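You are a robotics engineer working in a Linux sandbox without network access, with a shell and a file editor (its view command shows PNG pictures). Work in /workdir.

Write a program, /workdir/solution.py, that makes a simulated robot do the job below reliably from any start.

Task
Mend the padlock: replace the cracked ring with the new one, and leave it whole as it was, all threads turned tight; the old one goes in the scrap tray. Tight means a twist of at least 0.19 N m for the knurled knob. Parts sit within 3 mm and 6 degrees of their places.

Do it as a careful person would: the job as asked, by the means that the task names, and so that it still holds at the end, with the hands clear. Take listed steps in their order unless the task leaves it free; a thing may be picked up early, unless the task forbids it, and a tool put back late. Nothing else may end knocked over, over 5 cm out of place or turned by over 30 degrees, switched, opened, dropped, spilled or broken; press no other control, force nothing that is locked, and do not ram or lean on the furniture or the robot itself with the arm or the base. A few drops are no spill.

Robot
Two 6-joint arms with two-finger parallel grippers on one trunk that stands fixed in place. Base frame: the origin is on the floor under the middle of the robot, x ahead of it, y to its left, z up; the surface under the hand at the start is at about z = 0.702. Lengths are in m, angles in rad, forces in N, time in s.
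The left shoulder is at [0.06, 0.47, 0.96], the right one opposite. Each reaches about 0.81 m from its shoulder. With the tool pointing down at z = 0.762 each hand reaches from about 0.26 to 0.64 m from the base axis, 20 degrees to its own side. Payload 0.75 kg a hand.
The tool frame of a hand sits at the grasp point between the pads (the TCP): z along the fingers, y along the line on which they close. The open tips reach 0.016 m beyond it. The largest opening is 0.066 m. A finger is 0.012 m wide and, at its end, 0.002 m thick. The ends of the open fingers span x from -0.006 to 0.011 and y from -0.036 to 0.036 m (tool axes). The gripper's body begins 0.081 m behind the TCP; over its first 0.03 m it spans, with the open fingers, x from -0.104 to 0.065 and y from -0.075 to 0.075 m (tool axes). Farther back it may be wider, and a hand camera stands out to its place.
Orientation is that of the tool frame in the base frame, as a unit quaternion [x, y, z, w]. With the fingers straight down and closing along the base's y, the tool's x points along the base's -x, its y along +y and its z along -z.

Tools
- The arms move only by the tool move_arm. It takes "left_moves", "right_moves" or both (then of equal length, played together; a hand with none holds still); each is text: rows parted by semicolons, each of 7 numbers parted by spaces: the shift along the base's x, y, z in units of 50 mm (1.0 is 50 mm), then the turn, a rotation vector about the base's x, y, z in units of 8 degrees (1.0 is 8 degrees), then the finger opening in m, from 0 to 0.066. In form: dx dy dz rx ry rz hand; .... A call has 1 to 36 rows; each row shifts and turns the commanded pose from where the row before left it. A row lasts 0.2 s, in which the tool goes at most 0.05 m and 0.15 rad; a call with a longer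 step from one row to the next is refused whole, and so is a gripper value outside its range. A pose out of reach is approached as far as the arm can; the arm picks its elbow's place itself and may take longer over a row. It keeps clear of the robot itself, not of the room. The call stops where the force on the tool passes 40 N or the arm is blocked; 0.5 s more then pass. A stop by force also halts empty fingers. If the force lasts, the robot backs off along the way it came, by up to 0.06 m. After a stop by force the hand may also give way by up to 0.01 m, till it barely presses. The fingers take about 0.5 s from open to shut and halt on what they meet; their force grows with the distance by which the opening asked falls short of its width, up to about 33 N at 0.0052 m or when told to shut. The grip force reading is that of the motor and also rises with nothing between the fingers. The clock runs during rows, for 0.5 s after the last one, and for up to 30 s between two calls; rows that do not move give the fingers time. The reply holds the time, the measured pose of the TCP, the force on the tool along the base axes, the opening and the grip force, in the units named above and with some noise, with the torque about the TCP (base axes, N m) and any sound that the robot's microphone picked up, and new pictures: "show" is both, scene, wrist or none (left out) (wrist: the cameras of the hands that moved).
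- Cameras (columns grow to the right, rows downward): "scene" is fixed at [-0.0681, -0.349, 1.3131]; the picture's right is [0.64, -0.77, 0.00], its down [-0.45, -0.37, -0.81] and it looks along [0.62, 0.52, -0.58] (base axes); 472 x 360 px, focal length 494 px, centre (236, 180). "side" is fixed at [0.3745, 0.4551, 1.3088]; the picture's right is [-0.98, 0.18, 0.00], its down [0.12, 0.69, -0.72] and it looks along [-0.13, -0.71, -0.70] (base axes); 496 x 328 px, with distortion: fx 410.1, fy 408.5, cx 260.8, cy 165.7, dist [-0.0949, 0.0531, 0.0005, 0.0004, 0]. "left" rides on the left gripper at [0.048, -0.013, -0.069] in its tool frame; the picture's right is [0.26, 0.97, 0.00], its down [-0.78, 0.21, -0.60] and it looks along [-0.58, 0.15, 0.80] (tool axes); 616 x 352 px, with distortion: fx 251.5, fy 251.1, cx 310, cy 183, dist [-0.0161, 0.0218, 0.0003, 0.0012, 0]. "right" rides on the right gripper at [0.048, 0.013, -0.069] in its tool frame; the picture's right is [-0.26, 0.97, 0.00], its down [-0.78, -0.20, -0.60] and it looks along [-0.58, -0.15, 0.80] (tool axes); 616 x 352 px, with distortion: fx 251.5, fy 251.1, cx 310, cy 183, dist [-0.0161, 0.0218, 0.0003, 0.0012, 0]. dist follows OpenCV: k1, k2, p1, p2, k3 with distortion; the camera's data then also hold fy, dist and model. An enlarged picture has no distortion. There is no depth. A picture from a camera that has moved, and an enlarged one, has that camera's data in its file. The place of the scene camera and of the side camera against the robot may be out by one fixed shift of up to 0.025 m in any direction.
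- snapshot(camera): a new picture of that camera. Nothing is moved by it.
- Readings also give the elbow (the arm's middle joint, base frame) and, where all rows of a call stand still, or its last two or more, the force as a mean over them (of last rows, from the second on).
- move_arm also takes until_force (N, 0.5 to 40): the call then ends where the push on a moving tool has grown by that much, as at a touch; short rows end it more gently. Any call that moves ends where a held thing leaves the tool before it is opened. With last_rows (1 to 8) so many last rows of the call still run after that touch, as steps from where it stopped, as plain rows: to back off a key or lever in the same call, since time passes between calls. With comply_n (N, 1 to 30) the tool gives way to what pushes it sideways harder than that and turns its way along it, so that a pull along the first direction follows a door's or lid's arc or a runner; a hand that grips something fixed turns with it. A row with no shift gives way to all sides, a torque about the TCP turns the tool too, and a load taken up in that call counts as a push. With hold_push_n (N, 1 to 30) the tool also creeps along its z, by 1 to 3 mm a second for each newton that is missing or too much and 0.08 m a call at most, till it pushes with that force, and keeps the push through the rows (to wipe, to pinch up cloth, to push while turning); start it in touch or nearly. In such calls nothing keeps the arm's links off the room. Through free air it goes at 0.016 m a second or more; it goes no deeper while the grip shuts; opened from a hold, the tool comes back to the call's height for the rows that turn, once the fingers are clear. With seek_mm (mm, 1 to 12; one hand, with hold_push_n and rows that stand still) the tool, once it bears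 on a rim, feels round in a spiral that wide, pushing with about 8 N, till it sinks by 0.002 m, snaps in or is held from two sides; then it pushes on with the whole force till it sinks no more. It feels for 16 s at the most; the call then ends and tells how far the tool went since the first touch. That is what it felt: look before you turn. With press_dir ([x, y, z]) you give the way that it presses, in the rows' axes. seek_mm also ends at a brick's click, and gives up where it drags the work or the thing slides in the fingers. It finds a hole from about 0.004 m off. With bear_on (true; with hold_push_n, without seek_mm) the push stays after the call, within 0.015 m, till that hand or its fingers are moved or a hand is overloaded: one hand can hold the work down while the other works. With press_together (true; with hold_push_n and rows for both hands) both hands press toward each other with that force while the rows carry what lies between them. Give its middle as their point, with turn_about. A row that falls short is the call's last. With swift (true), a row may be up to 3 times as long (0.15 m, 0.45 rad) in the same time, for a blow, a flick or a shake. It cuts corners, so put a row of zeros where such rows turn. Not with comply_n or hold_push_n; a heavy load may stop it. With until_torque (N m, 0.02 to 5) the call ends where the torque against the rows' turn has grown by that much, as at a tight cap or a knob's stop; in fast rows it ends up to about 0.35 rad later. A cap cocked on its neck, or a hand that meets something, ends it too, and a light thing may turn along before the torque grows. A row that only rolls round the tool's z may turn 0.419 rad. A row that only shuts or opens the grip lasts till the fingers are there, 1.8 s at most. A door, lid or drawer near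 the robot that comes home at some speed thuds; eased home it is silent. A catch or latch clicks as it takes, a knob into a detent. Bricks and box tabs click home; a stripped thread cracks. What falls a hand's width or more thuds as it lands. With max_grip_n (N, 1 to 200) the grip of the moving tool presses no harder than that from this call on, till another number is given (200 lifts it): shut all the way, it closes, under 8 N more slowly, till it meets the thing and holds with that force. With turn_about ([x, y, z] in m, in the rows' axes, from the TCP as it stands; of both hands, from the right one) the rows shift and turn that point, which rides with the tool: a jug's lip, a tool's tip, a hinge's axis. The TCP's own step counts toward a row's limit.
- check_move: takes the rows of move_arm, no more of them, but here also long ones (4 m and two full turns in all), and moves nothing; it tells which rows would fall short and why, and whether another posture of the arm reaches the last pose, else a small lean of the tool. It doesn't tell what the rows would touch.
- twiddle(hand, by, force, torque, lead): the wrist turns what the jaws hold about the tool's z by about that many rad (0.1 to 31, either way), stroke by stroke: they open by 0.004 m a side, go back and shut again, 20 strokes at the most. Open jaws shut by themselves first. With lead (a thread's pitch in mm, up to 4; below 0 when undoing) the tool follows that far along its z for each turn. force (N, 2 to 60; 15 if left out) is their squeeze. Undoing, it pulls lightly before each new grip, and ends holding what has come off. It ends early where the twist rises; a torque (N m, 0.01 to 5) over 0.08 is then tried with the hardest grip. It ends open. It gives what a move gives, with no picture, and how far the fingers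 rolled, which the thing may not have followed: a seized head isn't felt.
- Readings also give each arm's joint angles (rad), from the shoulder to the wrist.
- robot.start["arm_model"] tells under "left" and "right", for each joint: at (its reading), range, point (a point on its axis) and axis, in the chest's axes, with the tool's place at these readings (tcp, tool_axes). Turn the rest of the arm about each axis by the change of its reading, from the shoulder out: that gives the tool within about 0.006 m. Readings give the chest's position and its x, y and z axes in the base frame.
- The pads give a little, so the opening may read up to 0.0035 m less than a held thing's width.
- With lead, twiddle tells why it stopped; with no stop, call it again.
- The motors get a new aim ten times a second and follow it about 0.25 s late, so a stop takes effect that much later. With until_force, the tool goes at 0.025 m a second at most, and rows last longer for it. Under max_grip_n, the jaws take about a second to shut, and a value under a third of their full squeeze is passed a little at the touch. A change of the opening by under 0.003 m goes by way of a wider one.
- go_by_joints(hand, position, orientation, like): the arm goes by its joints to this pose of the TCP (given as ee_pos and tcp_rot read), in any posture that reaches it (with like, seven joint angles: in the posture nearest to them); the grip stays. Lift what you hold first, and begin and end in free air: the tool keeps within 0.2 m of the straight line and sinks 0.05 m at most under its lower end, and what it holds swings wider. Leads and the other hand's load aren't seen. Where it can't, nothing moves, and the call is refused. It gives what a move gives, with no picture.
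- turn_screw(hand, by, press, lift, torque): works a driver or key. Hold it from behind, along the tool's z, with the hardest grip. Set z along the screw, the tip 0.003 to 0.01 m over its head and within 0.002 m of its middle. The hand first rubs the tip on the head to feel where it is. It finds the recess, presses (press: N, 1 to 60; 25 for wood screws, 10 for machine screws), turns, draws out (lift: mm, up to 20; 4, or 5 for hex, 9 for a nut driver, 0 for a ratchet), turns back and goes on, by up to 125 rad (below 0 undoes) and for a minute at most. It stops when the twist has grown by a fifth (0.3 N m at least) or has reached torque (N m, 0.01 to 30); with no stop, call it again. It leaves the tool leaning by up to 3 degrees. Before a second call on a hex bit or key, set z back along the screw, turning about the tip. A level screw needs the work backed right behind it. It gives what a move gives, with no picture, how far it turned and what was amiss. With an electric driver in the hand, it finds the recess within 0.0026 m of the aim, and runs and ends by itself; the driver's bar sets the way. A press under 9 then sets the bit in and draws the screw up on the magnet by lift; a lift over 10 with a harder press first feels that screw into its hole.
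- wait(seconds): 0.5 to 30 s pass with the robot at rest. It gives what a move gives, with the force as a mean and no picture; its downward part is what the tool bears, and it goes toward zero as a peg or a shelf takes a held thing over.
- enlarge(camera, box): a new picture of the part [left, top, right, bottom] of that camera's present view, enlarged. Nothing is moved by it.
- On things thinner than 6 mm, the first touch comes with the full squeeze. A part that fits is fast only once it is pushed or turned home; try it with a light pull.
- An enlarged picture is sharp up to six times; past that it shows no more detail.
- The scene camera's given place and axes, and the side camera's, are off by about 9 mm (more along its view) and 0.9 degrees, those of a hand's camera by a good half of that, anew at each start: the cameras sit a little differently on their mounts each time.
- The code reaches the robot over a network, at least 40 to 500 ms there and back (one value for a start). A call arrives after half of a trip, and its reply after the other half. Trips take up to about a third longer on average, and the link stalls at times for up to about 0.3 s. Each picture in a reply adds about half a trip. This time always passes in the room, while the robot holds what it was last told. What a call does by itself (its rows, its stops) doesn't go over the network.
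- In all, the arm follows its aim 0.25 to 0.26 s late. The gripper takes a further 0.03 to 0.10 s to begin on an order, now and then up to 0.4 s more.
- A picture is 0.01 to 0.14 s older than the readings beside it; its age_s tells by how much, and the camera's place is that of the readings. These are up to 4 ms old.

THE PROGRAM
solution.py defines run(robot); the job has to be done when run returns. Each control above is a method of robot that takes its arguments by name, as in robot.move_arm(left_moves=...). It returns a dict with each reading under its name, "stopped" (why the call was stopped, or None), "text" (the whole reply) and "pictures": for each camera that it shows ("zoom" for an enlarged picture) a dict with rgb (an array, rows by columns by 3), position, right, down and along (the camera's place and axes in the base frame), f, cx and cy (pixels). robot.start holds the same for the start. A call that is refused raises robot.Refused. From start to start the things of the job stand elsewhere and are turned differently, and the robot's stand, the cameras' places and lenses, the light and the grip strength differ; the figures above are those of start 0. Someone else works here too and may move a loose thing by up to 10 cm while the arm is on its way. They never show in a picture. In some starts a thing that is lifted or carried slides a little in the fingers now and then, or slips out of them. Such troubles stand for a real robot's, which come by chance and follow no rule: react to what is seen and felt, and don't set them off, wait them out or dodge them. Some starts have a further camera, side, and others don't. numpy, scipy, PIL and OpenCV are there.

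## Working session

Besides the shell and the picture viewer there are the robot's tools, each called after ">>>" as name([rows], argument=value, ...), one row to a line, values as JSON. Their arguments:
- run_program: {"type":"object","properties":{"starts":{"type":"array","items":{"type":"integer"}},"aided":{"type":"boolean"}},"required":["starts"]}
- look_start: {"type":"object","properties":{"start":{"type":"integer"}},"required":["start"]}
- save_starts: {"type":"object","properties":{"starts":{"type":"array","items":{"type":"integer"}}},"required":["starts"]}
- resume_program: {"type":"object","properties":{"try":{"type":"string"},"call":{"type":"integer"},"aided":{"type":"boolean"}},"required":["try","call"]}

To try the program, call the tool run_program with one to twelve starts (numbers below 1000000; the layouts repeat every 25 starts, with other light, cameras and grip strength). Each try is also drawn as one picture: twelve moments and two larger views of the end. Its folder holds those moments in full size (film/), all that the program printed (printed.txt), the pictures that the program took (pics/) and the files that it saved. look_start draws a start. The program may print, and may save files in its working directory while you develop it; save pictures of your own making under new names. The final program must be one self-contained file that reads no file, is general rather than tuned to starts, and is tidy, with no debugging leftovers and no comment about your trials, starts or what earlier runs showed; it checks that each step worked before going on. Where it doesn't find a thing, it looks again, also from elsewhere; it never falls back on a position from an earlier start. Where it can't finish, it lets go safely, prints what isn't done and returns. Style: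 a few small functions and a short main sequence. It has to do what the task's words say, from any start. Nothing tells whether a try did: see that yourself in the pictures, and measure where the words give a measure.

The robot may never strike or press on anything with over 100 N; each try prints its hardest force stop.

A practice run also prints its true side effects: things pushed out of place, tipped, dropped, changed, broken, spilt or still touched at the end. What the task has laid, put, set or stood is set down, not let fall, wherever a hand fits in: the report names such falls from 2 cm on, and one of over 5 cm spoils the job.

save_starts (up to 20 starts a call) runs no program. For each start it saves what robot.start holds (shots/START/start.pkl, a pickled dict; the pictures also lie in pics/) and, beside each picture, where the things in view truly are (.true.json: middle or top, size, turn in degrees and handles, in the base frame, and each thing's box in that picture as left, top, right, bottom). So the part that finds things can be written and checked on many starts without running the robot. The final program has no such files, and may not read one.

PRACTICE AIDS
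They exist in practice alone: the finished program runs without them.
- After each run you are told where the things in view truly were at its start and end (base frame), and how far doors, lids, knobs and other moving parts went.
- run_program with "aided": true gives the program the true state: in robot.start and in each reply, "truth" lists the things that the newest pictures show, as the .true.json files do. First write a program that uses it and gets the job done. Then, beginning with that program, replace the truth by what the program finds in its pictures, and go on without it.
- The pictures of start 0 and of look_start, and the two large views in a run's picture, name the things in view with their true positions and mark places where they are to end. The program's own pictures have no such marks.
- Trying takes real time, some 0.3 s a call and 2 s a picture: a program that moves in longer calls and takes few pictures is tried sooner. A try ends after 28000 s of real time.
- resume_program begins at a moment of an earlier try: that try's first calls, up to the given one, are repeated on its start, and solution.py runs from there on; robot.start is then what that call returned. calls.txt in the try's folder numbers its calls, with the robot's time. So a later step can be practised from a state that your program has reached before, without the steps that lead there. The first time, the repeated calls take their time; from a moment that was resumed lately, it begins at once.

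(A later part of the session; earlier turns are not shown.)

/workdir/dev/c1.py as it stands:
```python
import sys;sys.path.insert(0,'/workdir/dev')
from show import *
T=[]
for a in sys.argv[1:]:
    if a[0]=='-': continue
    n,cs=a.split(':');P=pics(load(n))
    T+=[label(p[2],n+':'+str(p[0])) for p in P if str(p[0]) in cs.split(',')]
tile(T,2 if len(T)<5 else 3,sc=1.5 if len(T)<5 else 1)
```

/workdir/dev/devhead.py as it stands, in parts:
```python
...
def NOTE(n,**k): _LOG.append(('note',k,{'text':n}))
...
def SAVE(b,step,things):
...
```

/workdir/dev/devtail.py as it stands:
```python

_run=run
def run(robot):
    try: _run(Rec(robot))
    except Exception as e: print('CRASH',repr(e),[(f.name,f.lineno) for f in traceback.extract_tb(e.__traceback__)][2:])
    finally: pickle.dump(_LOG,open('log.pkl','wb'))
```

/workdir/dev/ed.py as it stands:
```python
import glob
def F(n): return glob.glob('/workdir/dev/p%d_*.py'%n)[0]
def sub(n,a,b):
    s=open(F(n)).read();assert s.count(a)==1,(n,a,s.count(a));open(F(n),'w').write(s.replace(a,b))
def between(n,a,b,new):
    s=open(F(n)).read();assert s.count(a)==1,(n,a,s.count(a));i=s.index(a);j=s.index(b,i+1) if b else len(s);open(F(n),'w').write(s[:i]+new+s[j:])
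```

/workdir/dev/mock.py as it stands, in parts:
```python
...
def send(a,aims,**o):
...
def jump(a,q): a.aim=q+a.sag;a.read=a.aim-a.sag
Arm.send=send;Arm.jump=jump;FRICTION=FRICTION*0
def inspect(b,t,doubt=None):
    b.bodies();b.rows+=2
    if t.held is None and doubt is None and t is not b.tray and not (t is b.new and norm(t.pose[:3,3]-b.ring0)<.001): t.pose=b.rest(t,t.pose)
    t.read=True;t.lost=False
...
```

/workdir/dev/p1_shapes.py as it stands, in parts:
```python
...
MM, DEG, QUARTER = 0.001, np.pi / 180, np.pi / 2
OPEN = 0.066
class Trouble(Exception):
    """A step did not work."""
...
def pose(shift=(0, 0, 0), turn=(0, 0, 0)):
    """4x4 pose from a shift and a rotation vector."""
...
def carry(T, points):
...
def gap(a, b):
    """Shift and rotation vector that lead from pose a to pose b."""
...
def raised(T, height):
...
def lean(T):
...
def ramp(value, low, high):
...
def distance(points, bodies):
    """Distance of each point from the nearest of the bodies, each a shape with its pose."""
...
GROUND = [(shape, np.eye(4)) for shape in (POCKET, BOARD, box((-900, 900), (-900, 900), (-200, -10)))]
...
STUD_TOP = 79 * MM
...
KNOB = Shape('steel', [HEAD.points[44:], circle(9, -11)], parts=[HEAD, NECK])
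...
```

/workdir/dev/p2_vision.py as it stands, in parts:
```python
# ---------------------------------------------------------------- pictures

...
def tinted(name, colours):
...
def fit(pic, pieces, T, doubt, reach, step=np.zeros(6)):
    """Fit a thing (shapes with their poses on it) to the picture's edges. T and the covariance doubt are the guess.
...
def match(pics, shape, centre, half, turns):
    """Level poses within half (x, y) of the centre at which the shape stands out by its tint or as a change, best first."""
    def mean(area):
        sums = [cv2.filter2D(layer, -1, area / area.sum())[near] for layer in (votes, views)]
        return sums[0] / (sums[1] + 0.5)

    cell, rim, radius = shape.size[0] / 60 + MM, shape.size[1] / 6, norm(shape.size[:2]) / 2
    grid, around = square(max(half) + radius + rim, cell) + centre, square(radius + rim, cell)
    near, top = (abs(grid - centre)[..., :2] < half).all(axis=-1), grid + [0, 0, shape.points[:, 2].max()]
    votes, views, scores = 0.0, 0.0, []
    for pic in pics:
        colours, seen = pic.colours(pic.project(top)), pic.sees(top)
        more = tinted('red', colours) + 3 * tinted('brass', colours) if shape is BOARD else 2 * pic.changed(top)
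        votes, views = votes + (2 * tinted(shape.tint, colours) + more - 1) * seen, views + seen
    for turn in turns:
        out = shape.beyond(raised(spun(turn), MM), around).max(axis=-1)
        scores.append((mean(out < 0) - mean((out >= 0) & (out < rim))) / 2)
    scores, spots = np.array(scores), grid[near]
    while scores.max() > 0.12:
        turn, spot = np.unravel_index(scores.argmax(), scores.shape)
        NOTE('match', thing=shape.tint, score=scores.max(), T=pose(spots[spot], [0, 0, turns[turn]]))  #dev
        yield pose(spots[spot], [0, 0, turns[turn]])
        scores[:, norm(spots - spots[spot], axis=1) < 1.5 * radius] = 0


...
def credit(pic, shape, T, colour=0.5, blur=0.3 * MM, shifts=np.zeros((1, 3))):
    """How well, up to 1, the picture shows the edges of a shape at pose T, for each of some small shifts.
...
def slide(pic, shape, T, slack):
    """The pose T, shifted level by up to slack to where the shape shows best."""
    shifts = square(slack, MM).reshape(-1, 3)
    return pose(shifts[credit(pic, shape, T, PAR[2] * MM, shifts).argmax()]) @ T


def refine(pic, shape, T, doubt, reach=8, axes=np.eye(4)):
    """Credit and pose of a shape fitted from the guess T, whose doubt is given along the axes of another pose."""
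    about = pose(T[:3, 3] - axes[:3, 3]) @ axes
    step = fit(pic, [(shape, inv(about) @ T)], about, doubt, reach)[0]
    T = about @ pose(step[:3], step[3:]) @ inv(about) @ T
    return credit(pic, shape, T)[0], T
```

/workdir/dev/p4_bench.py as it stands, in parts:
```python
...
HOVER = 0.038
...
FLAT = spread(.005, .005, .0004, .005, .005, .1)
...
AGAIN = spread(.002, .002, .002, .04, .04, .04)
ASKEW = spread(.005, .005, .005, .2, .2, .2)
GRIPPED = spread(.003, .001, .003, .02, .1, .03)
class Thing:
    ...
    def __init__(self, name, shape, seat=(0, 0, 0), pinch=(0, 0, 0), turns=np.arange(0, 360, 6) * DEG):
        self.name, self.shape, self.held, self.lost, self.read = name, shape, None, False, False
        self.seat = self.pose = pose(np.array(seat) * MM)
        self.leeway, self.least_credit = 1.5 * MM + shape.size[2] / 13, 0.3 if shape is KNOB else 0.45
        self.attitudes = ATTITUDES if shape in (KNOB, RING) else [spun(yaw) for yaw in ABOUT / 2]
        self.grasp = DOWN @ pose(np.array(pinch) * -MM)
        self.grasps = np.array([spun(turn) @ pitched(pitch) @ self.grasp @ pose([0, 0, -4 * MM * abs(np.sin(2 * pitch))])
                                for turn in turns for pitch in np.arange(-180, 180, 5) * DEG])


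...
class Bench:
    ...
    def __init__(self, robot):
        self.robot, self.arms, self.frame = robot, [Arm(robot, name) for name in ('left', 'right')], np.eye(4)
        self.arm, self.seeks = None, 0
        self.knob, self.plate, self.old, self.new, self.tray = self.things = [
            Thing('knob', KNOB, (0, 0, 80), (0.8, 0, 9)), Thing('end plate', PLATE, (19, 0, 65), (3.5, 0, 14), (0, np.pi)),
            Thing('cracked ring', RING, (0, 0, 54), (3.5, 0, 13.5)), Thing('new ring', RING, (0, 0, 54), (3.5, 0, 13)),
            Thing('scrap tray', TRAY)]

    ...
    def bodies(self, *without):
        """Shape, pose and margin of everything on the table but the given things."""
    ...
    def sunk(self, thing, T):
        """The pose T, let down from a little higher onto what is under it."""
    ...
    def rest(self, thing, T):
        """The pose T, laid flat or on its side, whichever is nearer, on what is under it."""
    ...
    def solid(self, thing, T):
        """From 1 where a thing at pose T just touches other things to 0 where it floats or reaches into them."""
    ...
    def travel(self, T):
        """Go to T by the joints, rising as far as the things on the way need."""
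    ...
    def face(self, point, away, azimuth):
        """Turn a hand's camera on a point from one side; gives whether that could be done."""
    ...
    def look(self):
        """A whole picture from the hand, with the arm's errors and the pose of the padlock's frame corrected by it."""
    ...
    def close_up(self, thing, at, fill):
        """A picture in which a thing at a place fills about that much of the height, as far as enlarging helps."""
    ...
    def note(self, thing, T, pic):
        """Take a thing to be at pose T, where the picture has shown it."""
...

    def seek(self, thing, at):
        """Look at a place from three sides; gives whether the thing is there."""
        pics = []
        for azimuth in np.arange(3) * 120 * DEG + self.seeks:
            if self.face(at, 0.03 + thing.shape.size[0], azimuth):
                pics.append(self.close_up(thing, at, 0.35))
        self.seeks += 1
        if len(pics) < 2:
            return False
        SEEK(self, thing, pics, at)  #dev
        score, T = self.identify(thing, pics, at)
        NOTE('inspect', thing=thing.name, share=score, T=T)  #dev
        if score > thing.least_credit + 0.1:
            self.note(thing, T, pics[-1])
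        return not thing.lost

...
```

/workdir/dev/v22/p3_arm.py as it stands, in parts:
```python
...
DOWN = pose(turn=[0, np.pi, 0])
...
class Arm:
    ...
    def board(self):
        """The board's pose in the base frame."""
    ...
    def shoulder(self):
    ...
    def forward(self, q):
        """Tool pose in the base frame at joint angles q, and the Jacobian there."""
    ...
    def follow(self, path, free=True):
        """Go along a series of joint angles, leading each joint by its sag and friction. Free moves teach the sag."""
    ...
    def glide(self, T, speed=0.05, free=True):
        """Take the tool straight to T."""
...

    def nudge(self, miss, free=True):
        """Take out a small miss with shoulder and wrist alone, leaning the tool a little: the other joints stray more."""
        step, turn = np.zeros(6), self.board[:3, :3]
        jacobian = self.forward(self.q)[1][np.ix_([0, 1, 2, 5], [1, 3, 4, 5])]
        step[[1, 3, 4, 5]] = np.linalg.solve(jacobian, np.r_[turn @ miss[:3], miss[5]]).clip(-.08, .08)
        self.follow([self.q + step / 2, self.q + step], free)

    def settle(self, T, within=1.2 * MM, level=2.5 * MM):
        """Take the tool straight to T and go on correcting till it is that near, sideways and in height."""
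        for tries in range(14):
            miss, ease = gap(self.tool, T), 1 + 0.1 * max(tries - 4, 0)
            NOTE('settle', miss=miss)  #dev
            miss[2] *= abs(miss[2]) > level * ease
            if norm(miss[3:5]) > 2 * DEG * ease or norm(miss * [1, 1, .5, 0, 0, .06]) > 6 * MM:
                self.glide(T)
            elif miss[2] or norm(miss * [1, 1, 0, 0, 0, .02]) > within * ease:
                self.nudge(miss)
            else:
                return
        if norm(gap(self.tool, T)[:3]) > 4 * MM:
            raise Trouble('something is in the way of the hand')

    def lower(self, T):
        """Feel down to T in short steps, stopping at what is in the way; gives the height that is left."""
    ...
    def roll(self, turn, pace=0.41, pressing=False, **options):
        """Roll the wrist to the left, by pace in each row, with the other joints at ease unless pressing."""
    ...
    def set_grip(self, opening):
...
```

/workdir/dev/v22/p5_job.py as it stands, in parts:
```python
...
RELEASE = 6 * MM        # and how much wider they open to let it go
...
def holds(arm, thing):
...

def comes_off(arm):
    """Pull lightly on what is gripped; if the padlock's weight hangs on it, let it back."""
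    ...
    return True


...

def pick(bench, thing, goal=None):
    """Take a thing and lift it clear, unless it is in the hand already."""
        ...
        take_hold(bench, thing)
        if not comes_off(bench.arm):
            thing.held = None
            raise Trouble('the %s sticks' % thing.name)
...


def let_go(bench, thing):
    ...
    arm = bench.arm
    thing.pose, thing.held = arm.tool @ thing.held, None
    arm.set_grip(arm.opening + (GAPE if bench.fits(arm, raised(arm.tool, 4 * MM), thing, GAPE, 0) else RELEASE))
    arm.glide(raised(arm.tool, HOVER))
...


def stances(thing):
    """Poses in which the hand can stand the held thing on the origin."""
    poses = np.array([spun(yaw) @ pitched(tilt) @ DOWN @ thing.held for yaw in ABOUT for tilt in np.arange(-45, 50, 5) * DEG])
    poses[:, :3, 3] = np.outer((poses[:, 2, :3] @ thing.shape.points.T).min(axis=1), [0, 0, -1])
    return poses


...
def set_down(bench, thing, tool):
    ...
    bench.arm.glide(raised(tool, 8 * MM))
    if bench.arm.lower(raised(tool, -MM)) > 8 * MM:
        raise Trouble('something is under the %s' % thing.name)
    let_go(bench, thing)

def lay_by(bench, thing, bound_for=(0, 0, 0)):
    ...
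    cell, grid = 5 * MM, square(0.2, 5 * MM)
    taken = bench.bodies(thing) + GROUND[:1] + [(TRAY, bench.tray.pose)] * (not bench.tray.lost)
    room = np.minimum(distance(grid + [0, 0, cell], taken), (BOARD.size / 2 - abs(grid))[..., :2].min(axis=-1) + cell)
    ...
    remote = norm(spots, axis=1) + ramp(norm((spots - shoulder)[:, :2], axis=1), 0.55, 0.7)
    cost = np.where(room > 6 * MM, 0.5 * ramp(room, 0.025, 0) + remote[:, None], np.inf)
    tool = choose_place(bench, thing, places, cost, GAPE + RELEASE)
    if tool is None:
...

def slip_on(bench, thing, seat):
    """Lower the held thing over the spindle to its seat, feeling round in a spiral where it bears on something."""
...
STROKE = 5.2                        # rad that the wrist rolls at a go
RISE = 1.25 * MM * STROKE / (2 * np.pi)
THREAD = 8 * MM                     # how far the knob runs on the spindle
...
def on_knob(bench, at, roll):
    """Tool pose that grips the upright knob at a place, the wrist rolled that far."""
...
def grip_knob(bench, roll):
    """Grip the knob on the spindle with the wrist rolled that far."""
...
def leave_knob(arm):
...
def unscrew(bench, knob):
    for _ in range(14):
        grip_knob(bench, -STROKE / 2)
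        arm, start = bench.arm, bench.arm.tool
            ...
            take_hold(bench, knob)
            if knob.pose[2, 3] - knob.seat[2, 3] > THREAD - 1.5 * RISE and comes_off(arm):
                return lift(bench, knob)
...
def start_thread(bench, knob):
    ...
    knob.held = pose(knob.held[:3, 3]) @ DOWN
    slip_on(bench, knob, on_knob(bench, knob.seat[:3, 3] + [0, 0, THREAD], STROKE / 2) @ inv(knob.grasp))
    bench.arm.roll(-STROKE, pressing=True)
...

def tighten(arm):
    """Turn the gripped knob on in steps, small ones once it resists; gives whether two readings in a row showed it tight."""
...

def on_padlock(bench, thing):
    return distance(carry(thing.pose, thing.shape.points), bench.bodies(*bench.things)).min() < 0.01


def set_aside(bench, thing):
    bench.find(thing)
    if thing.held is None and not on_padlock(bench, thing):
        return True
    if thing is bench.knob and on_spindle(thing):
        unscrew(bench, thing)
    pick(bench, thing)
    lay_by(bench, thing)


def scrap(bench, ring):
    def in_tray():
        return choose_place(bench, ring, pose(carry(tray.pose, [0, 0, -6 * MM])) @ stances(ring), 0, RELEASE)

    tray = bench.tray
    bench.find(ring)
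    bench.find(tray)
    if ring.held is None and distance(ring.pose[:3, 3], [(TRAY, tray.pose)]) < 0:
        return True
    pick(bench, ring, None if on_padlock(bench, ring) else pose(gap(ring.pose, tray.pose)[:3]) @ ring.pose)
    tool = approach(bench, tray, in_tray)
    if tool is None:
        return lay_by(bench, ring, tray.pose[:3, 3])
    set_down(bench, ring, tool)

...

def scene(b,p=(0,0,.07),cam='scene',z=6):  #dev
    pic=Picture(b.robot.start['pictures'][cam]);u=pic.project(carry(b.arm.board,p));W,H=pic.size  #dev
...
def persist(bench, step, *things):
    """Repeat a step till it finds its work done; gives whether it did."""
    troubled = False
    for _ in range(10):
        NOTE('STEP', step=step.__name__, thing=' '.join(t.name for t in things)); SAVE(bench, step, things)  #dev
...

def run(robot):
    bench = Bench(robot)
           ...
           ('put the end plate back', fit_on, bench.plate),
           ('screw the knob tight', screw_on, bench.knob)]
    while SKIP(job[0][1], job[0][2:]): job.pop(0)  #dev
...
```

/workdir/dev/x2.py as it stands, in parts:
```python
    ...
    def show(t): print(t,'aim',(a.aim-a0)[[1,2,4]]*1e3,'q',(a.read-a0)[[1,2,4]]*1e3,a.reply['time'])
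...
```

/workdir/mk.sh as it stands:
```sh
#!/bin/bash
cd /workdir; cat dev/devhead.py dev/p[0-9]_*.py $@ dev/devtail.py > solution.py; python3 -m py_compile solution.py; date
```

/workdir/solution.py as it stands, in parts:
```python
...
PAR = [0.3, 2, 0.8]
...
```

```bash
cd /workdir && python3 dev/log.py 22.3 226 245 -t | cut -c1-220 | head -70; python3 dev/c1.py 22.3:228,278,279,285
```

```text
226   # follow miss=[ 0.6 -0.2 -0.9][ 0.1 -0.  -0.1] err=[ 0.3  4.3 -4.9 -2.2  1.4 -0.2] sag=[  0.8 -27.9 -15.1   0.5   3.1   1.7]
227      T knob [0.425, 0.179, 0.723] 41.0/0 | frame [0.445, 0.1, 0.751] -90.0/0
227   # learn step=[-0.   0.5  0.8][ 0.1 -0.   0.1] share=0.9541
227   # frame T=[0.6 0.6 0. ] yaw -0.2 tilt 0.0 share=0
228      T knob [0.425, 0.179, 0.723] 41.0/0 | frame [0.445, 0.1, 0.751] -90.0/0
228   # inspect thing=end plate step=[ 0.4 -0.1 -4. ][-0.5 -2.1  0.4] share=0.881 T=[18.8 -0.2 96.2] yaw 0.4 tilt 2.1
228   # held step=[0.8 0.  0.6][-0.1  0.3  0.3]
228   # settle miss=[  1.1   0.6 -12.7][ 0.2 -0.1 -0.2]
229   # follow miss=[ 0.4  0.9 -2.4][0.2 0.4 0. ] err=[-2.7  8.4 -7.6  3.1  7.3 -3. ] sag=[  0.8 -25.8 -17.    0.5   4.9   0.9]
229   # settle miss=[ 0.4  0.9 -0. ][0.2 0.4 0. ]
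230   # follow miss=[ 0.1 -1.3  1.3][-0.2 -0.1 -0.2] err=[ 0.7 -1.1 -2.6  2.4 -0.2 -4.4] sag=[  0.8 -25.8 -16.9   0.5   4.8   0.9]
230   # settle miss=[ 0.1 -1.3 -0. ][-0.3  0.5 -0.2]
231   # follow miss=[-0.4  0.5 -0.3][ 0.2  0.1 -0.2] err=[-0.   0.8 -0.5 -0.4  3.2 -2.9] sag=[  0.8 -25.3 -18.    0.5   5.6   0.2]
231   # settle miss=[-0.4  0.5 -0. ][ 0.2  0.6 -0.2]
232   # follow miss=[ 0.2  0.4 -0.4][ 0.  -0.   0.2] err=[-0.5  0.4  0.5 -0.7 -0.4  3.2] sag=[  0.8 -25.3 -18.    0.5   5.6   0.2]
232   # lower miss=[ 0.2  0.4 -0.4][0.1 0.5 0.2] pull=0.1
233   # follow miss=[ 0.5 -0.1 -0.5][-0.1 -0.1 -0.1] err=[-0.7  0.9  0.1  0.7 -3.  -2.8] sag=[  0.8 -25.3 -18.    0.5   5.6   0.2]
233   # lower miss=[ 0.5 -0.1 -0.5][-0.2  0.4 -0.1] pull=0.9
234   # follow miss=[0.2 0.1 0.2][ 0.  -0.1 -0.1] err=[ 0.  -0.9  1.2 -1.2 -1.3 -1.4] sag=[  0.8 -25.3 -18.    0.5   5.6   0.2]
234   # lower miss=[0.2 0.1 0.2][-0.2  0.4 -0.1] pull=0.4
235   # follow miss=[ 0.4  0.6 -0.3][ 0.1  0.  -0. ] err=[-1.1  1.  -0.6 -0.7  0.7 -1.4] sag=[  0.8 -25.3 -18.    0.5   5.6   0.2]
235   # lower miss=[ 0.4  0.6 -0.3][-0.2  0.4 -0. ] pull=0.8
236   # follow miss=[ 0.4  0.5 -0.4][0.  0.  0.1] err=[-1.1  0.9 -0.3 -0.4 -0.2  1. ] sag=[  0.8 -25.3 -18.    0.5   5.6   0.2]
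236   # lower miss=[ 0.4  0.5 -0.4][-0.4  0.4  0.1] pull=-0.5
237   # follow miss=[ 0.3  0.5 -2.4][ 0.   0.  -0.2] err=[-1.   4.   0.6 -0.1 -4.  -3.7] sag=[  0.8 -25.3 -18.    0.5   5.6   0.2]
237   # lower miss=[ 0.4  0.4 -2.4][-0.6  0.5 -0.2] pull=-0.9
238   # follow miss=[ 0.   0.6 -5.6][ 0.2  0.1 -0.1] err=[-0.5 10.2  0.5 -1.3 -7.2 -1.4] sag=[  0.8 -25.3 -18.    0.5   5.6   0.2]
238   # lower miss=[ 0.1  0.6 -5.6][-0.6  0.6 -0.1] pull=-5.7
238   # lowered miss=[ 0.1  0.6 -4.1][-0.6  0.6 -0.1]
238   # settle miss=[-0.2  0.8  3.5][-0.6  0.6 -0.1]
239   # follow miss=[1.  0.2 2.7][-0.2 -0.2  0. ] err=[-1.4 -5.1  0.4 -0.4  0.4 -0.6] sag=[  0.8 -26.6 -18.1   0.4   5.7   0.2]
239   # settle miss=[1.  0.2 2.6][-1.   0.5  0. ]
240   # follow miss=[1.1 0.4 2.3][-0.1 -0.1 -0.1] err=[-2.1 -4.3  0.1  0.2  0.7 -4.7] sag=[  0.8 -27.7 -18.3   0.4   5.9   0.2]
240   # settle miss=[1.2 0.4 0. ][-1.1  0.6 -0.1]
241   # follow miss=[ 0.9  0.3 -0.8][ 0.  -0.2 -0.1] err=[-0.3  1.3  0.3 -3.5 -3.8 -0.1] sag=[  0.8 -28.2 -17.1  -0.5   5.    0.2]
241   # settle miss=[0.9 0.3 0. ][-1.2  0.8 -0.1]
242   # follow miss=[ 0.4  0.2 -0.1][ 0.  -0.1  0. ] err=[-0.3 -0.2  0.7 -1.4 -1.5  0.4] sag=[  0.8 -28.5 -16.6  -0.9   4.6   0.2]
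242   # settle miss=[0.4 0.2 0. ][-1.3  0.9  0. ]
243   # follow miss=[ 0.1  0.6 -2. ][0.1 0.2 0.2] err=[-1.3  4.  -0.7  1.2 -0.6  1.3] sag=[  0.8 -28.5 -16.6  -0.9   4.6   0.2]
243   # lower miss=[ 0.1  0.6 -2. ][-1.3  1.1  0.2] pull=0.3
244   # follow miss=[ 0.   0.7 -5.7][ 0.1  0.2 -0.1] err=[-1.1 10.4  0.3  0.7 -7.  -2.7] sag=[  0.8 -28.5 -16.6  -0.9   4.6   0.2]
244   # lower miss=[ 0.   0.7 -5.7][-1.4  1.3 -0.1] pull=-3.6
244   # lowered miss=[ 0.   0.7 -4.2][-1.4  1.3 -0.1]
244   # settle miss=[ 0.3 -0.1  3.5][-1.4  1.3 -0.1]
245   # follow miss=[ 0.7 -0.2  1.6][-0.1 -0.2 -0.1] err=[-0.4 -3.4  0.8 -0.8 -1.8 -1.5] sag=[  0.8 -29.3 -16.   -0.9   4.1   0.2]
245   # settle miss=[ 0.7 -0.2  0. ][-1.5  1.2 -0.1]
```

View /workdir/v/a.png

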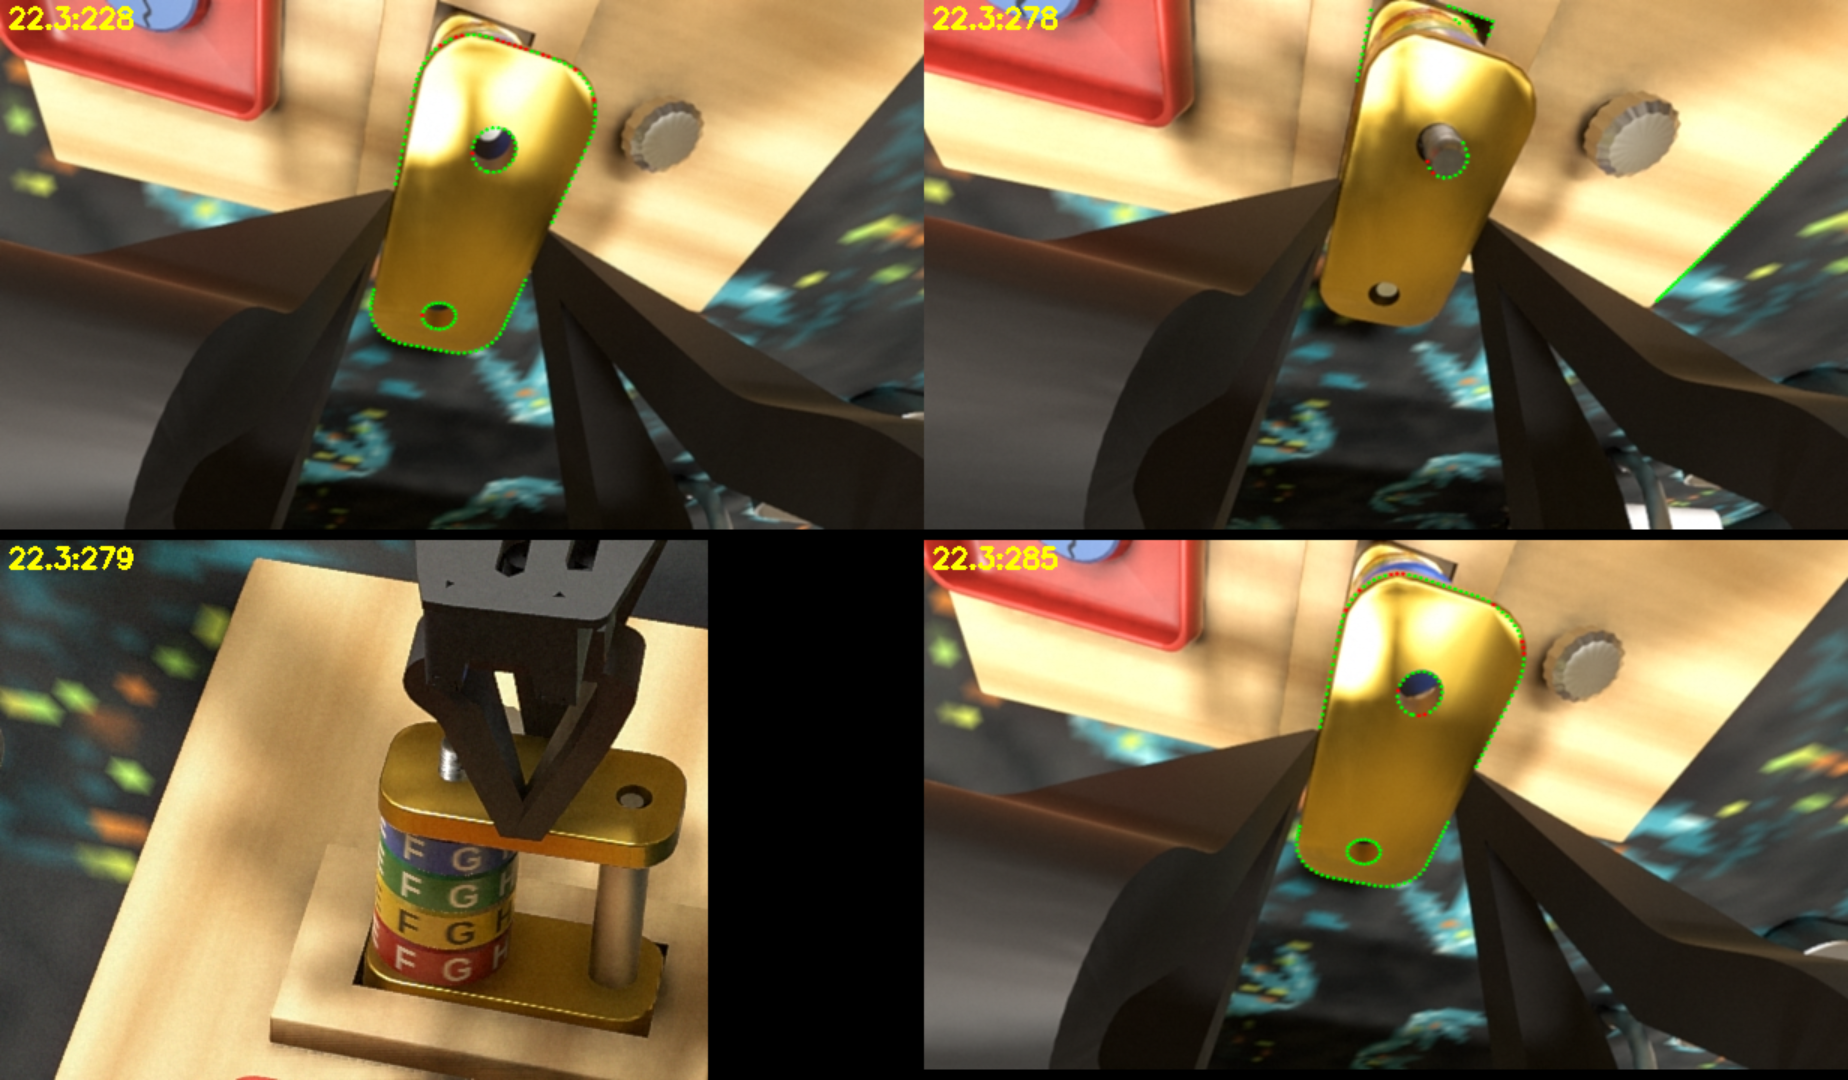

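```bash
cd /workdir && cat > /tmp/e.py <<'E'
exec(open('dev/ed.py').read())
sub(2,'credit(pic, shape, T, PAR[2] * MM, shifts)','credit(pic, shape, T, blur=0.8 * MM, shifts=shifts)')
between(2,'def refine(',None,'''def refine(pic, shape, T, doubt, reach=8, axes=np.eye(4)):
    """Pose of a shape fitted from the guess T, whose doubt is given along the axes of another pose."""
    about = pose(T[:3, 3] - axes[:3, 3]) @ axes
    step = fit(pic, [(shape, inv(about) @ T)], about, doubt, reach)[0]
    return about @ pose(step[:3], step[3:]) @ inv(about) @ T


''')
sub(2,'2 * tinted(shape.tint, colours) + more','2 * tinted(shape.parts[0].tint, colours) + more')
sub(4,'0.3 if shape is KNOB else 0.45','0.3 if shape is KNOB else 0.42')
between(4,'    def inspect(','    def seek(','''    def inspect(self, thing, doubt=FLAT):
        """Correct the pose of a thing; the farther it seems from where it should be, the clearer it has to show."""
        self.bodies()
        pic = self.close_up(thing, thing.pose[:3, 3], 0.6)
        doubt, axes = (doubt, np.eye(4)) if thing.held is None else (GRIPPED, self.arm.tool)
        fits = [refine(pic, thing.shape, T, doubt, 10, axes) for T in (thing.pose, slide(pic, thing.shape, thing.pose, 7 * MM))]
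        scores = [credit(pic, thing.shape, T, 0)[0] - 0.2 * ramp(norm(gap(thing.pose, T)[:3]), 4 * MM, 0.01) for T in fits]
        NOTE('inspect', thing=thing.name, step=gap(thing.pose, fits[np.argmax(scores)]), share=max(scores), T=fits[np.argmax(scores)])  #dev
        if max(scores) < thing.least_credit:
            thing.lost = True
            raise Trouble('the %s is not where it should be' % thing.name)
        self.note(thing, fits[np.argmax(scores)], pic)
        if thing.held is not None:
            thing.held = inv(self.arm.tool) @ thing.pose
            NOTE('held', step=gap(inv(thing.grasp), thing.held))  #dev

    def identify(self, thing, pics, at):
        """Credit and pose of the thing near a place, in whatever attitude, as all the pictures together show it best."""
        shape, fits = thing.shape, []
        starts = [self.sunk(thing, pose(at) @ turn) for turn in thing.attitudes] + [self.frame @ thing.seat]
        for pic in pics:
            others = [other for other in pics if other is not pic]
            seeds = [refine(pic, shape, slide(pic, shape, T, 0.028), ASKEW) for T in starts]
            for T in sorted(seeds, key=lambda seed: -credit(pic, shape, seed)[0])[:5]:
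                ray = gap(T, pic.pose)[:3] * np.linspace(-0.12, 0.12, 41)[:, None]
                depths = sum(credit(other, shape, T, blur=MM, shifts=ray) for other in others) - norm(ray, axis=1)
                T, score = pose(ray[depths.argmax()]) @ T, 0
                for view in *others, pic:
                    T = refine(view, shape, T, AGAIN, 5)
                    score += credit(view, shape, T)[0] / len(pics)
                fits.append((score * self.solid(thing, T), T))
        score, T = max(fits, key=lambda found: found[0])
        flat = self.rest(thing, T)
        return score, flat if norm(gap(T, flat) / ([3 * MM] * 3 + [6 * DEG] * 3)) < 1 else T

''')
sub(4,'self.arm, self.seeks = None, 0','self.arm, self.seeks, self.blocked = None, 0, []')
between(3,'    def nudge(','    def settle(','''    def small_step(self, miss):
        """Joint step that takes out a small miss with shoulder and wrist alone, leaning the tool: the others stray more."""
        step, jacobian = np.zeros(6), self.forward(self.q)[1][np.ix_([0, 1, 2, 5], [1, 3, 4, 5])]
        step[[1, 3, 4, 5]] = np.linalg.solve(jacobian, np.r_[self.board[:3, :3] @ miss[:3], miss[5]])
        return step.clip(-.08, .08)

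    def nudge(self, miss, free=True):
        self.follow(self.q + np.outer([0.5, 1], self.small_step(miss)), free)

    def stir(self, radius):
        """Keep pressing and feel round in a spiral, out and back."""
        steps = [self.small_step(radius * np.sin(a / 4) * np.r_[np.cos(a), np.sin(a), 0, 0, 0, 0])
                 for a in np.linspace(0, 4 * np.pi, 17)[1:]]
        self.send(self.aim + steps)

''')
between(5,'def comes_off(','def pick(','''def on_padlock(bench, thing):
    frame = bench.bodies(*bench.things)
    return distance(carry(thing.pose, thing.shape.points), frame).min() < 0.01


def comes_off(bench, thing):
    """Pull lightly on a thing gripped on the padlock till it rises; if the padlock's weight hangs on it, let it back."""
    arm, start = bench.arm, bench.arm.tool
    if not on_padlock(bench, thing):
        return True
    for height in range(5 if thing is bench.knob else 13, 18, 4):
        arm.glide(raised(start, height * MM), free=False)
        NOTE('pull', step=gap(start, arm.tool), pull=arm.pull)  #dev
        if arm.pull > 4.8 + arm.burden / 2:
            break
        if gap(start, arm.tool)[2] > 4 * MM:
            return True
    arm.settle(start)
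    return False


def lift(bench, thing):
    bench.arm.glide(raised(bench.arm.tool, HOVER - 8 * MM * on_padlock(bench, thing)), 0.03)
    NOTE('lifted', pull=bench.arm.pull)  #dev
    bench.inspect(thing)


''')
sub(5,'''        if not comes_off(bench.arm):
            thing.held = None''','''        if not comes_off(bench, thing):
            thing.held = None''')
between(5,'''def on_padlock(bench, thing):
    return''','def set_aside','')
sub(5,'thing.pose, thing.held = arm.tool @ thing.held, None\n    arm.set_grip','thing.pose, thing.held = bench.rest(thing, arm.tool @ thing.held), None\n    arm.set_grip')
sub(5,'''    """Poses in which the hand can stand the held thing on the origin."""''','''    """Poses in which the hand can stand the held thing on the origin so that it is plain how it comes to lie."""''')
sub(5,'''[0, 0, -1])
    return poses
''','''[0, 0, -1])
    return poses[(abs(poses[:, 2, 2]) > 0.88) | (abs(poses[:, 2, 2]) < 0.06)]
''')
sub(5,'''> 8 * MM:
        raise Trouble('something is under''','''> 7 * MM:
        bench.blocked.append((thing.shape, tool @ thing.held))
        raise Trouble('something is under''')
sub(5,'bench.bodies(thing) + GROUND[:1] +','bench.bodies(thing) + bench.blocked + GROUND[:1] +')
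sub(5,'''    cost = np.where(room > 6 * MM, 0.5 * ramp(room, 0.025, 0) + remote[:, None], np.inf)
''','''    facing = places[..., :2, 2] @ shoulder[:2]
    cost = np.where(room > 6 * MM, (0.5 + lean(places)) * ramp(room, 0.025, 0) + remote[:, None] - facing, np.inf)
''')
between(5,'def slip_on(','# ------','''def slip_on(bench, thing, seat, within=3 * MM):
    """Lower the held thing over the spindle to its seat, feeling round where it bears on something."""
    arm, clear = bench.arm, STUD_TOP + thing.shape.size[2] / 2 - seat[2, 3] + 4.5 * MM
    bench.travel(raised(seat, clear + 12 * MM) @ inv(thing.held))
    bench.inspect(thing)
    if thing is bench.knob:
        thing.held = pose(thing.held[:3, 3]) @ DOWN
    tool = bench.frame @ seat @ inv(thing.held)
    arm.settle(raised(tool, clear), 0.7 * MM)
    for radius in (3, 4, 5, 6):
        if arm.lower(tool) < within:
            return
        arm.stir(radius * MM)
    bench.look(); scene(bench)  #dev
    raise Trouble('the %s does not go over the spindle' % thing.name)


def recover(bench):
    """After a trouble: see whether the hand still holds its load and can take it along, and draw back."""
    arm = bench.arm
    for thing in bench.load:
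        if not (holds(arm, thing) and comes_off(bench, thing)):
            thing.pose, thing.held, thing.lost = arm.tool @ thing.held, None, True
    if not bench.load:
        arm.set_grip(min(arm.opening + RELEASE, OPEN))
    for _ in range(2 * (arm.tool[2, 3] < 0.13)):
        arm.nudge(np.r_[0, 0, 0.022, 0, 0, 0], free=False)
    arm.jump(arm.q)


''')
sub(5,'''    for _ in range(14):
        grip_knob(bench, -STROKE / 2)''','''    for strokes in range(14):
        grip_knob(bench, -STROKE / 2)''')
sub(5,'if knob.pose[2, 3] - knob.seat[2, 3] > THREAD - 1.5 * RISE and comes_off(arm):','if (gap(knob.seat, knob.pose)[2] > THREAD + 0.4 * MM or strokes > 9) and comes_off(bench, knob):')
between(5,'    slip_on(bench, knob,','def tighten','''    slip_on(bench, knob, on_knob(bench, knob.seat[:3, 3] + [0, 0, THREAD], STROKE / 2) @ inv(knob.grasp), 1.5 * MM)
    bench.arm.roll(-STROKE, pressing=True)
    knob.pose = bench.arm.tool @ knob.held
    NOTE('started', T=knob.pose)  #dev
    if norm(gap(bench.frame @ knob.seat, knob.pose)[:3]) < THREAD + 0.5 * MM or not comes_off(bench, knob):
        knob.held = None
        leave_knob(bench.arm)


''')
sub(5,'def scene(b,','''def look_over(bench, ring):
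    for thing in bench.tray, ring:
        if not (thing.lost or bench.load) and bench.face(thing.pose[:3, 3], 0.1, 0):
            bench.inspect(thing)
    return scrap(bench, ring)


def scene(b,''')
sub(5,"screw_on, bench.knob)]","screw_on, bench.knob),\n           ('see that the cracked ring is still in the tray', look_over, bench.old)]")
between(5,'    troubled = False\n    for _ in range(10):','def run(','''    troubled, patience = False, 30
    while patience > 0:
        NOTE('STEP', step=step.__name__, thing=' '.join(t.name for t in things)); SAVE(bench, step, things)  #dev
        try:
            if troubled and bench.arm:
                recover(bench)
            if step(bench, *things):
                return True
            troubled, patience = False, patience - 1
        except (Trouble, bench.robot.Refused) as trouble:
            print('Trouble: %s' % trouble)
            NOTE('TROUBLE', why=str(trouble))  #dev
            troubled, patience = True, patience - 3
    return False


''')
E
python3 /tmp/e.py; export OMP_NUM_THREADS=1 OPENBLAS_NUM_THREADS=1
sed -i 's/def inspect(b,t,doubt=None):/def inspect(b,t,doubt=None):\n    doubt=1/' dev/mock.py
python3 dev/mock.py 0 3 6 7 11 19 20 23 2>&1 | cut -c1-200 | tail -20
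for r in 22.18 22.3 22.19 22.8 19.0 19.13 19.4 19.7 18.1 18.2; do python3 dev/log.py $r -t | grep -B14 -A9 '# started' | grep 'lowered\|started\|T knob' | cut -c1-90 | head -4; done
```

```text
0 rrrrrr 6.9s sim 370s s(0,-80) p(19,0) s(-40,-120) p(0,0) s(-17,103)/15 p(-60,12) p(-39,-119) p(0,-79)  
3 llllll 8.5s sim 369s s(0,80) p(19,0) s(-19,130) p(0,0) s(0,-115)/5 p(69,114) p(-19,129) p(0,79)  
6 llllll 9.4s sim 366s s(30,130) p(19,0)/15 s(30,80)/15 p(0,0)/10 s(-55,79)/10 p(-98,226) p(30,79)/10 p(30,129)  
7 llllll 9.1s sim 375s s(0,80) p(19,0) s(20,130) p(0,0) s(0,-114) p(-123,-50) p(20,129) p(0,79)  
11 llllll 10.7s sim 408s s(10,70) p(19,0)/10 s(-50,-70)/10 p(0,0)/5 s(-8,133)/5 p(98,-41)/38 s(-60,10)/45 p(-60,9) p(-49,-70)/15 p(10,69)  
19 llllll 7.3s sim 374s s(0,80) p(19,0) s(20,130) p(0,0) s(1,-87) p(-93,99)/25 p(20,129) p(0,79)  
20 llllll 6.8s sim 379s s(0,80) p(19,0)/15 s(-50,110)/15 p(0,0)/10 s(0,-115)/30 p(7,176)/34 p(-49,109)/5 p(0,79)  
23 llllll 6.8s sim 366s s(20,80) p(19,0)/10 s(40,130)/10 p(0,0)/10 s(-60,133)/10 p(98,50)/19 p(40,129)/5 p(20,79)  
274      T knob [0.473, -0.051, 0.817] 146.0/1 | frame [0.493, -0.05, 0.751] -90.0/0
277   # lowered miss=[-0.9 -0.9 -2.4][-0.4  0.3 -0.1]
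278   # started T=[ 5.  -1.5 90. ] yaw -105.7 tilt 0.7
339      T knob [0.426, 0.101, 0.818] -155.0/1 | frame [0.445, 0.099, 0.751] -90.0/0
342   # lowered miss=[-0.6  0.6 -1.9][ 0.1  0.2 -0. ]
343   # started T=[-0.3 -0.1 86.5] yaw 166.4 tilt 0.4
350      T knob [0.426, 0.099, 0.798] -92.0/0 | frame [0.445, 0.099, 0.751] -90.0/0
250   # lowered miss=[-0.6  0.4  0.8][-0.3 -1.  -0. ]
251   # started T=[-0.3  1.7 86.2] yaw 165.8 tilt 1.3
258      T knob [0.424, 0.101, 0.798] -150.0/0 | frame [0.443, 0.1, 0.751] -91.0/0
282   # lowered miss=[0.6 0.3 0.9][ 0.7 -1.2  0.1]
283   # started T=[-0.8  0.7 86. ] yaw -103.0 tilt 1.5
291      T knob [0.471, -0.126, 0.757] 180.0/72 | frame [0.492, -0.083, 0.742] -98.0/72
188   # lowered miss=[-1.1 -0.8 -2.5][ 0.1  0.  -0.1]
189   # started T=[-1.2  0.7 87.4] yaw -98.6 tilt 0.2
193      T knob [0.425, -0.05, 0.798] -65.0/0 | frame [0.444, -0.05, 0.751] -90.0/0
211   # lowered miss=[ 0.1 -0.2 -1. ][-0.5 -0.5  0.1]
212   # started T=[ 0.6 -0.4 87.3] yaw 162.9 tilt 0.9
216      T knob [0.426, 0.049, 0.798] -153.0/0 | frame [0.445, 0.049, 0.751] -90.0/0
171   # lowered miss=[-0.3 -0.3 -0.4][-0.6  0.1 -0.1]
172   # started T=[ 0.7 -0.6 87.3] yaw 170.1 tilt 1.3
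176      T knob [0.475, 0.1, 0.798] -146.0/0 | frame [0.494, 0.1, 0.751] -90.0/0
166      T knob [0.425, 0.15, 0.817] 150.0/0 | frame [0.444, 0.15, 0.751] -90.0/0
169   # lowered miss=[ 0.1 -0.2  0.1][ 0.3 -0.5  0.3]
170   # started T=[ 0.1  0.2 86.8] yaw 169.2 tilt 0.1
174      T knob [0.425, 0.15, 0.798] -148.0/0 | frame [0.444, 0.15, 0.751] -90.0/0
170      T knob [0.425, 0.147, 0.819] 144.0/1 | frame [0.444, 0.15, 0.751] -89.0/0
173   # lowered miss=[-0.6 -0.2 -0.4][-0.1 -0.1  0. ]
174   # started T=[ 0.5  0.1 87.1] yaw 171.8 tilt 2.0
178      T knob [0.425, 0.15, 0.798] -150.0/0 | frame [0.444, 0.15, 0.751] -91.0/0
```

```bash
cd /workdir && ./mk.sh && python3 -c "import ast;ast.parse(open('solution.py').read())"
```

```text
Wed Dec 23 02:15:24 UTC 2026
```

>>> run_program(starts=[22,11], aided=true)

```text
start 22: the program ran to its end; ended at 737 s after 426 calls; force stops 0; side effects: none; picture: runs/023_start22/film.png
truly, at the start (base frame, m): letter ring middle [0.425, 0.0, 0.73], turned -90.0 degrees; letter ring middle [0.425, 0.0, 0.742], turned -90.0 degrees; letter ring middle [0.425, 0.0, 0.754], turned -90.0 degrees; new ring middle [0.473, 0.112, 0.718], turned -63.0 degrees; end plate middle [0.444, 0.0, 0.777], turned -90.0 degrees; knurled knob middle [0.425, 0.0, 0.792], turned -90.0 degrees; cracked ring middle [0.425, 0.0, 0.766], turned -90.0 degrees; scrap top [0.324, 0.024, 0.714], turned -62.0 degrees; padlock frame middle [0.444, 0.0, 0.751], turned -90.0 degrees; mending board middle [0.425, 0.0, 0.711], turned -90.0 degrees; scrap tray middle [0.323, 0.024, 0.721], turned -62.0 degrees
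truly, at the end (base frame, m): letter ring middle [0.423, -0.001, 0.73], turned -91.0 degrees; letter ring middle [0.423, -0.001, 0.742], turned -91.0 degrees; letter ring middle [0.423, -0.001, 0.754], turned -91.0 degrees; new ring middle [0.423, -0.001, 0.766], turned -91.0 degrees; end plate middle [0.442, -0.001, 0.777], turned -92.0 degrees; knurled knob middle [0.423, -0.001, 0.792], turned 170.0 degrees; cracked ring middle [0.32, 0.024, 0.719], turned -88.0 degrees; scrap top [0.321, 0.023, 0.714], turned -63.0 degrees; spanner middle [0.34, 0.7, 0.706], turned -10.0 degrees; steel tray middle [0.61, 0.475, 0.716], turned -88.0 degrees
Trouble: the knob is not where it should be
The padlock is mended.

start 11: the program ran to its end; ended at 1002 s after 828 calls; force stops 0; side effects: none; picture: runs/023_start11/film.png
truly, at the start (base frame, m): letter ring middle [0.475, 0.05, 0.73], turned -90.0 degrees; letter ring middle [0.475, 0.05, 0.742], turned -90.0 degrees; letter ring middle [0.475, 0.05, 0.754], turned -90.0 degrees; new ring middle [0.574, 0.009, 0.713], turned 26.0 degrees; end plate middle [0.494, 0.05, 0.777], turned -90.0 degrees; knurled knob middle [0.475, 0.05, 0.792], turned -90.0 degrees; cracked ring middle [0.475, 0.05, 0.766], turned -90.0 degrees; scrap top [0.466, 0.183, 0.716], turned -167.0 degrees; scrap tray middle [0.466, 0.183, 0.723], turned -167.0 degrees; padlock frame middle [0.494, 0.05, 0.751], turned -90.0 degrees; mending board middle [0.475, 0.05, 0.711], turned -90.0 degrees; steel tray middle [0.66, 0.525, 0.716], turned -88.0 degrees
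truly, at the end (base frame, m): letter ring middle [0.463, 0.063, 0.73], turned -98.0 degrees; letter ring middle [0.463, 0.063, 0.742], turned -98.0 degrees; letter ring middle [0.463, 0.063, 0.754], turned -98.0 degrees; new ring middle [0.463, 0.063, 0.766], turned -98.0 degrees; end plate middle [0.481, 0.06, 0.777], turned -98.0 degrees; knurled knob middle [0.463, 0.063, 0.792], turned 105.0 degrees; cracked ring middle [0.469, 0.194, 0.722], turned 29.0 degrees; scrap top [0.468, 0.195, 0.716], turned -174.0 degrees; scrap tray middle [0.468, 0.195, 0.723], turned -174.0 degrees
Trouble: the fingers did not meet the knob squarely
Not done: screw the knob tight, see that the cracked ring is still in the tray
```

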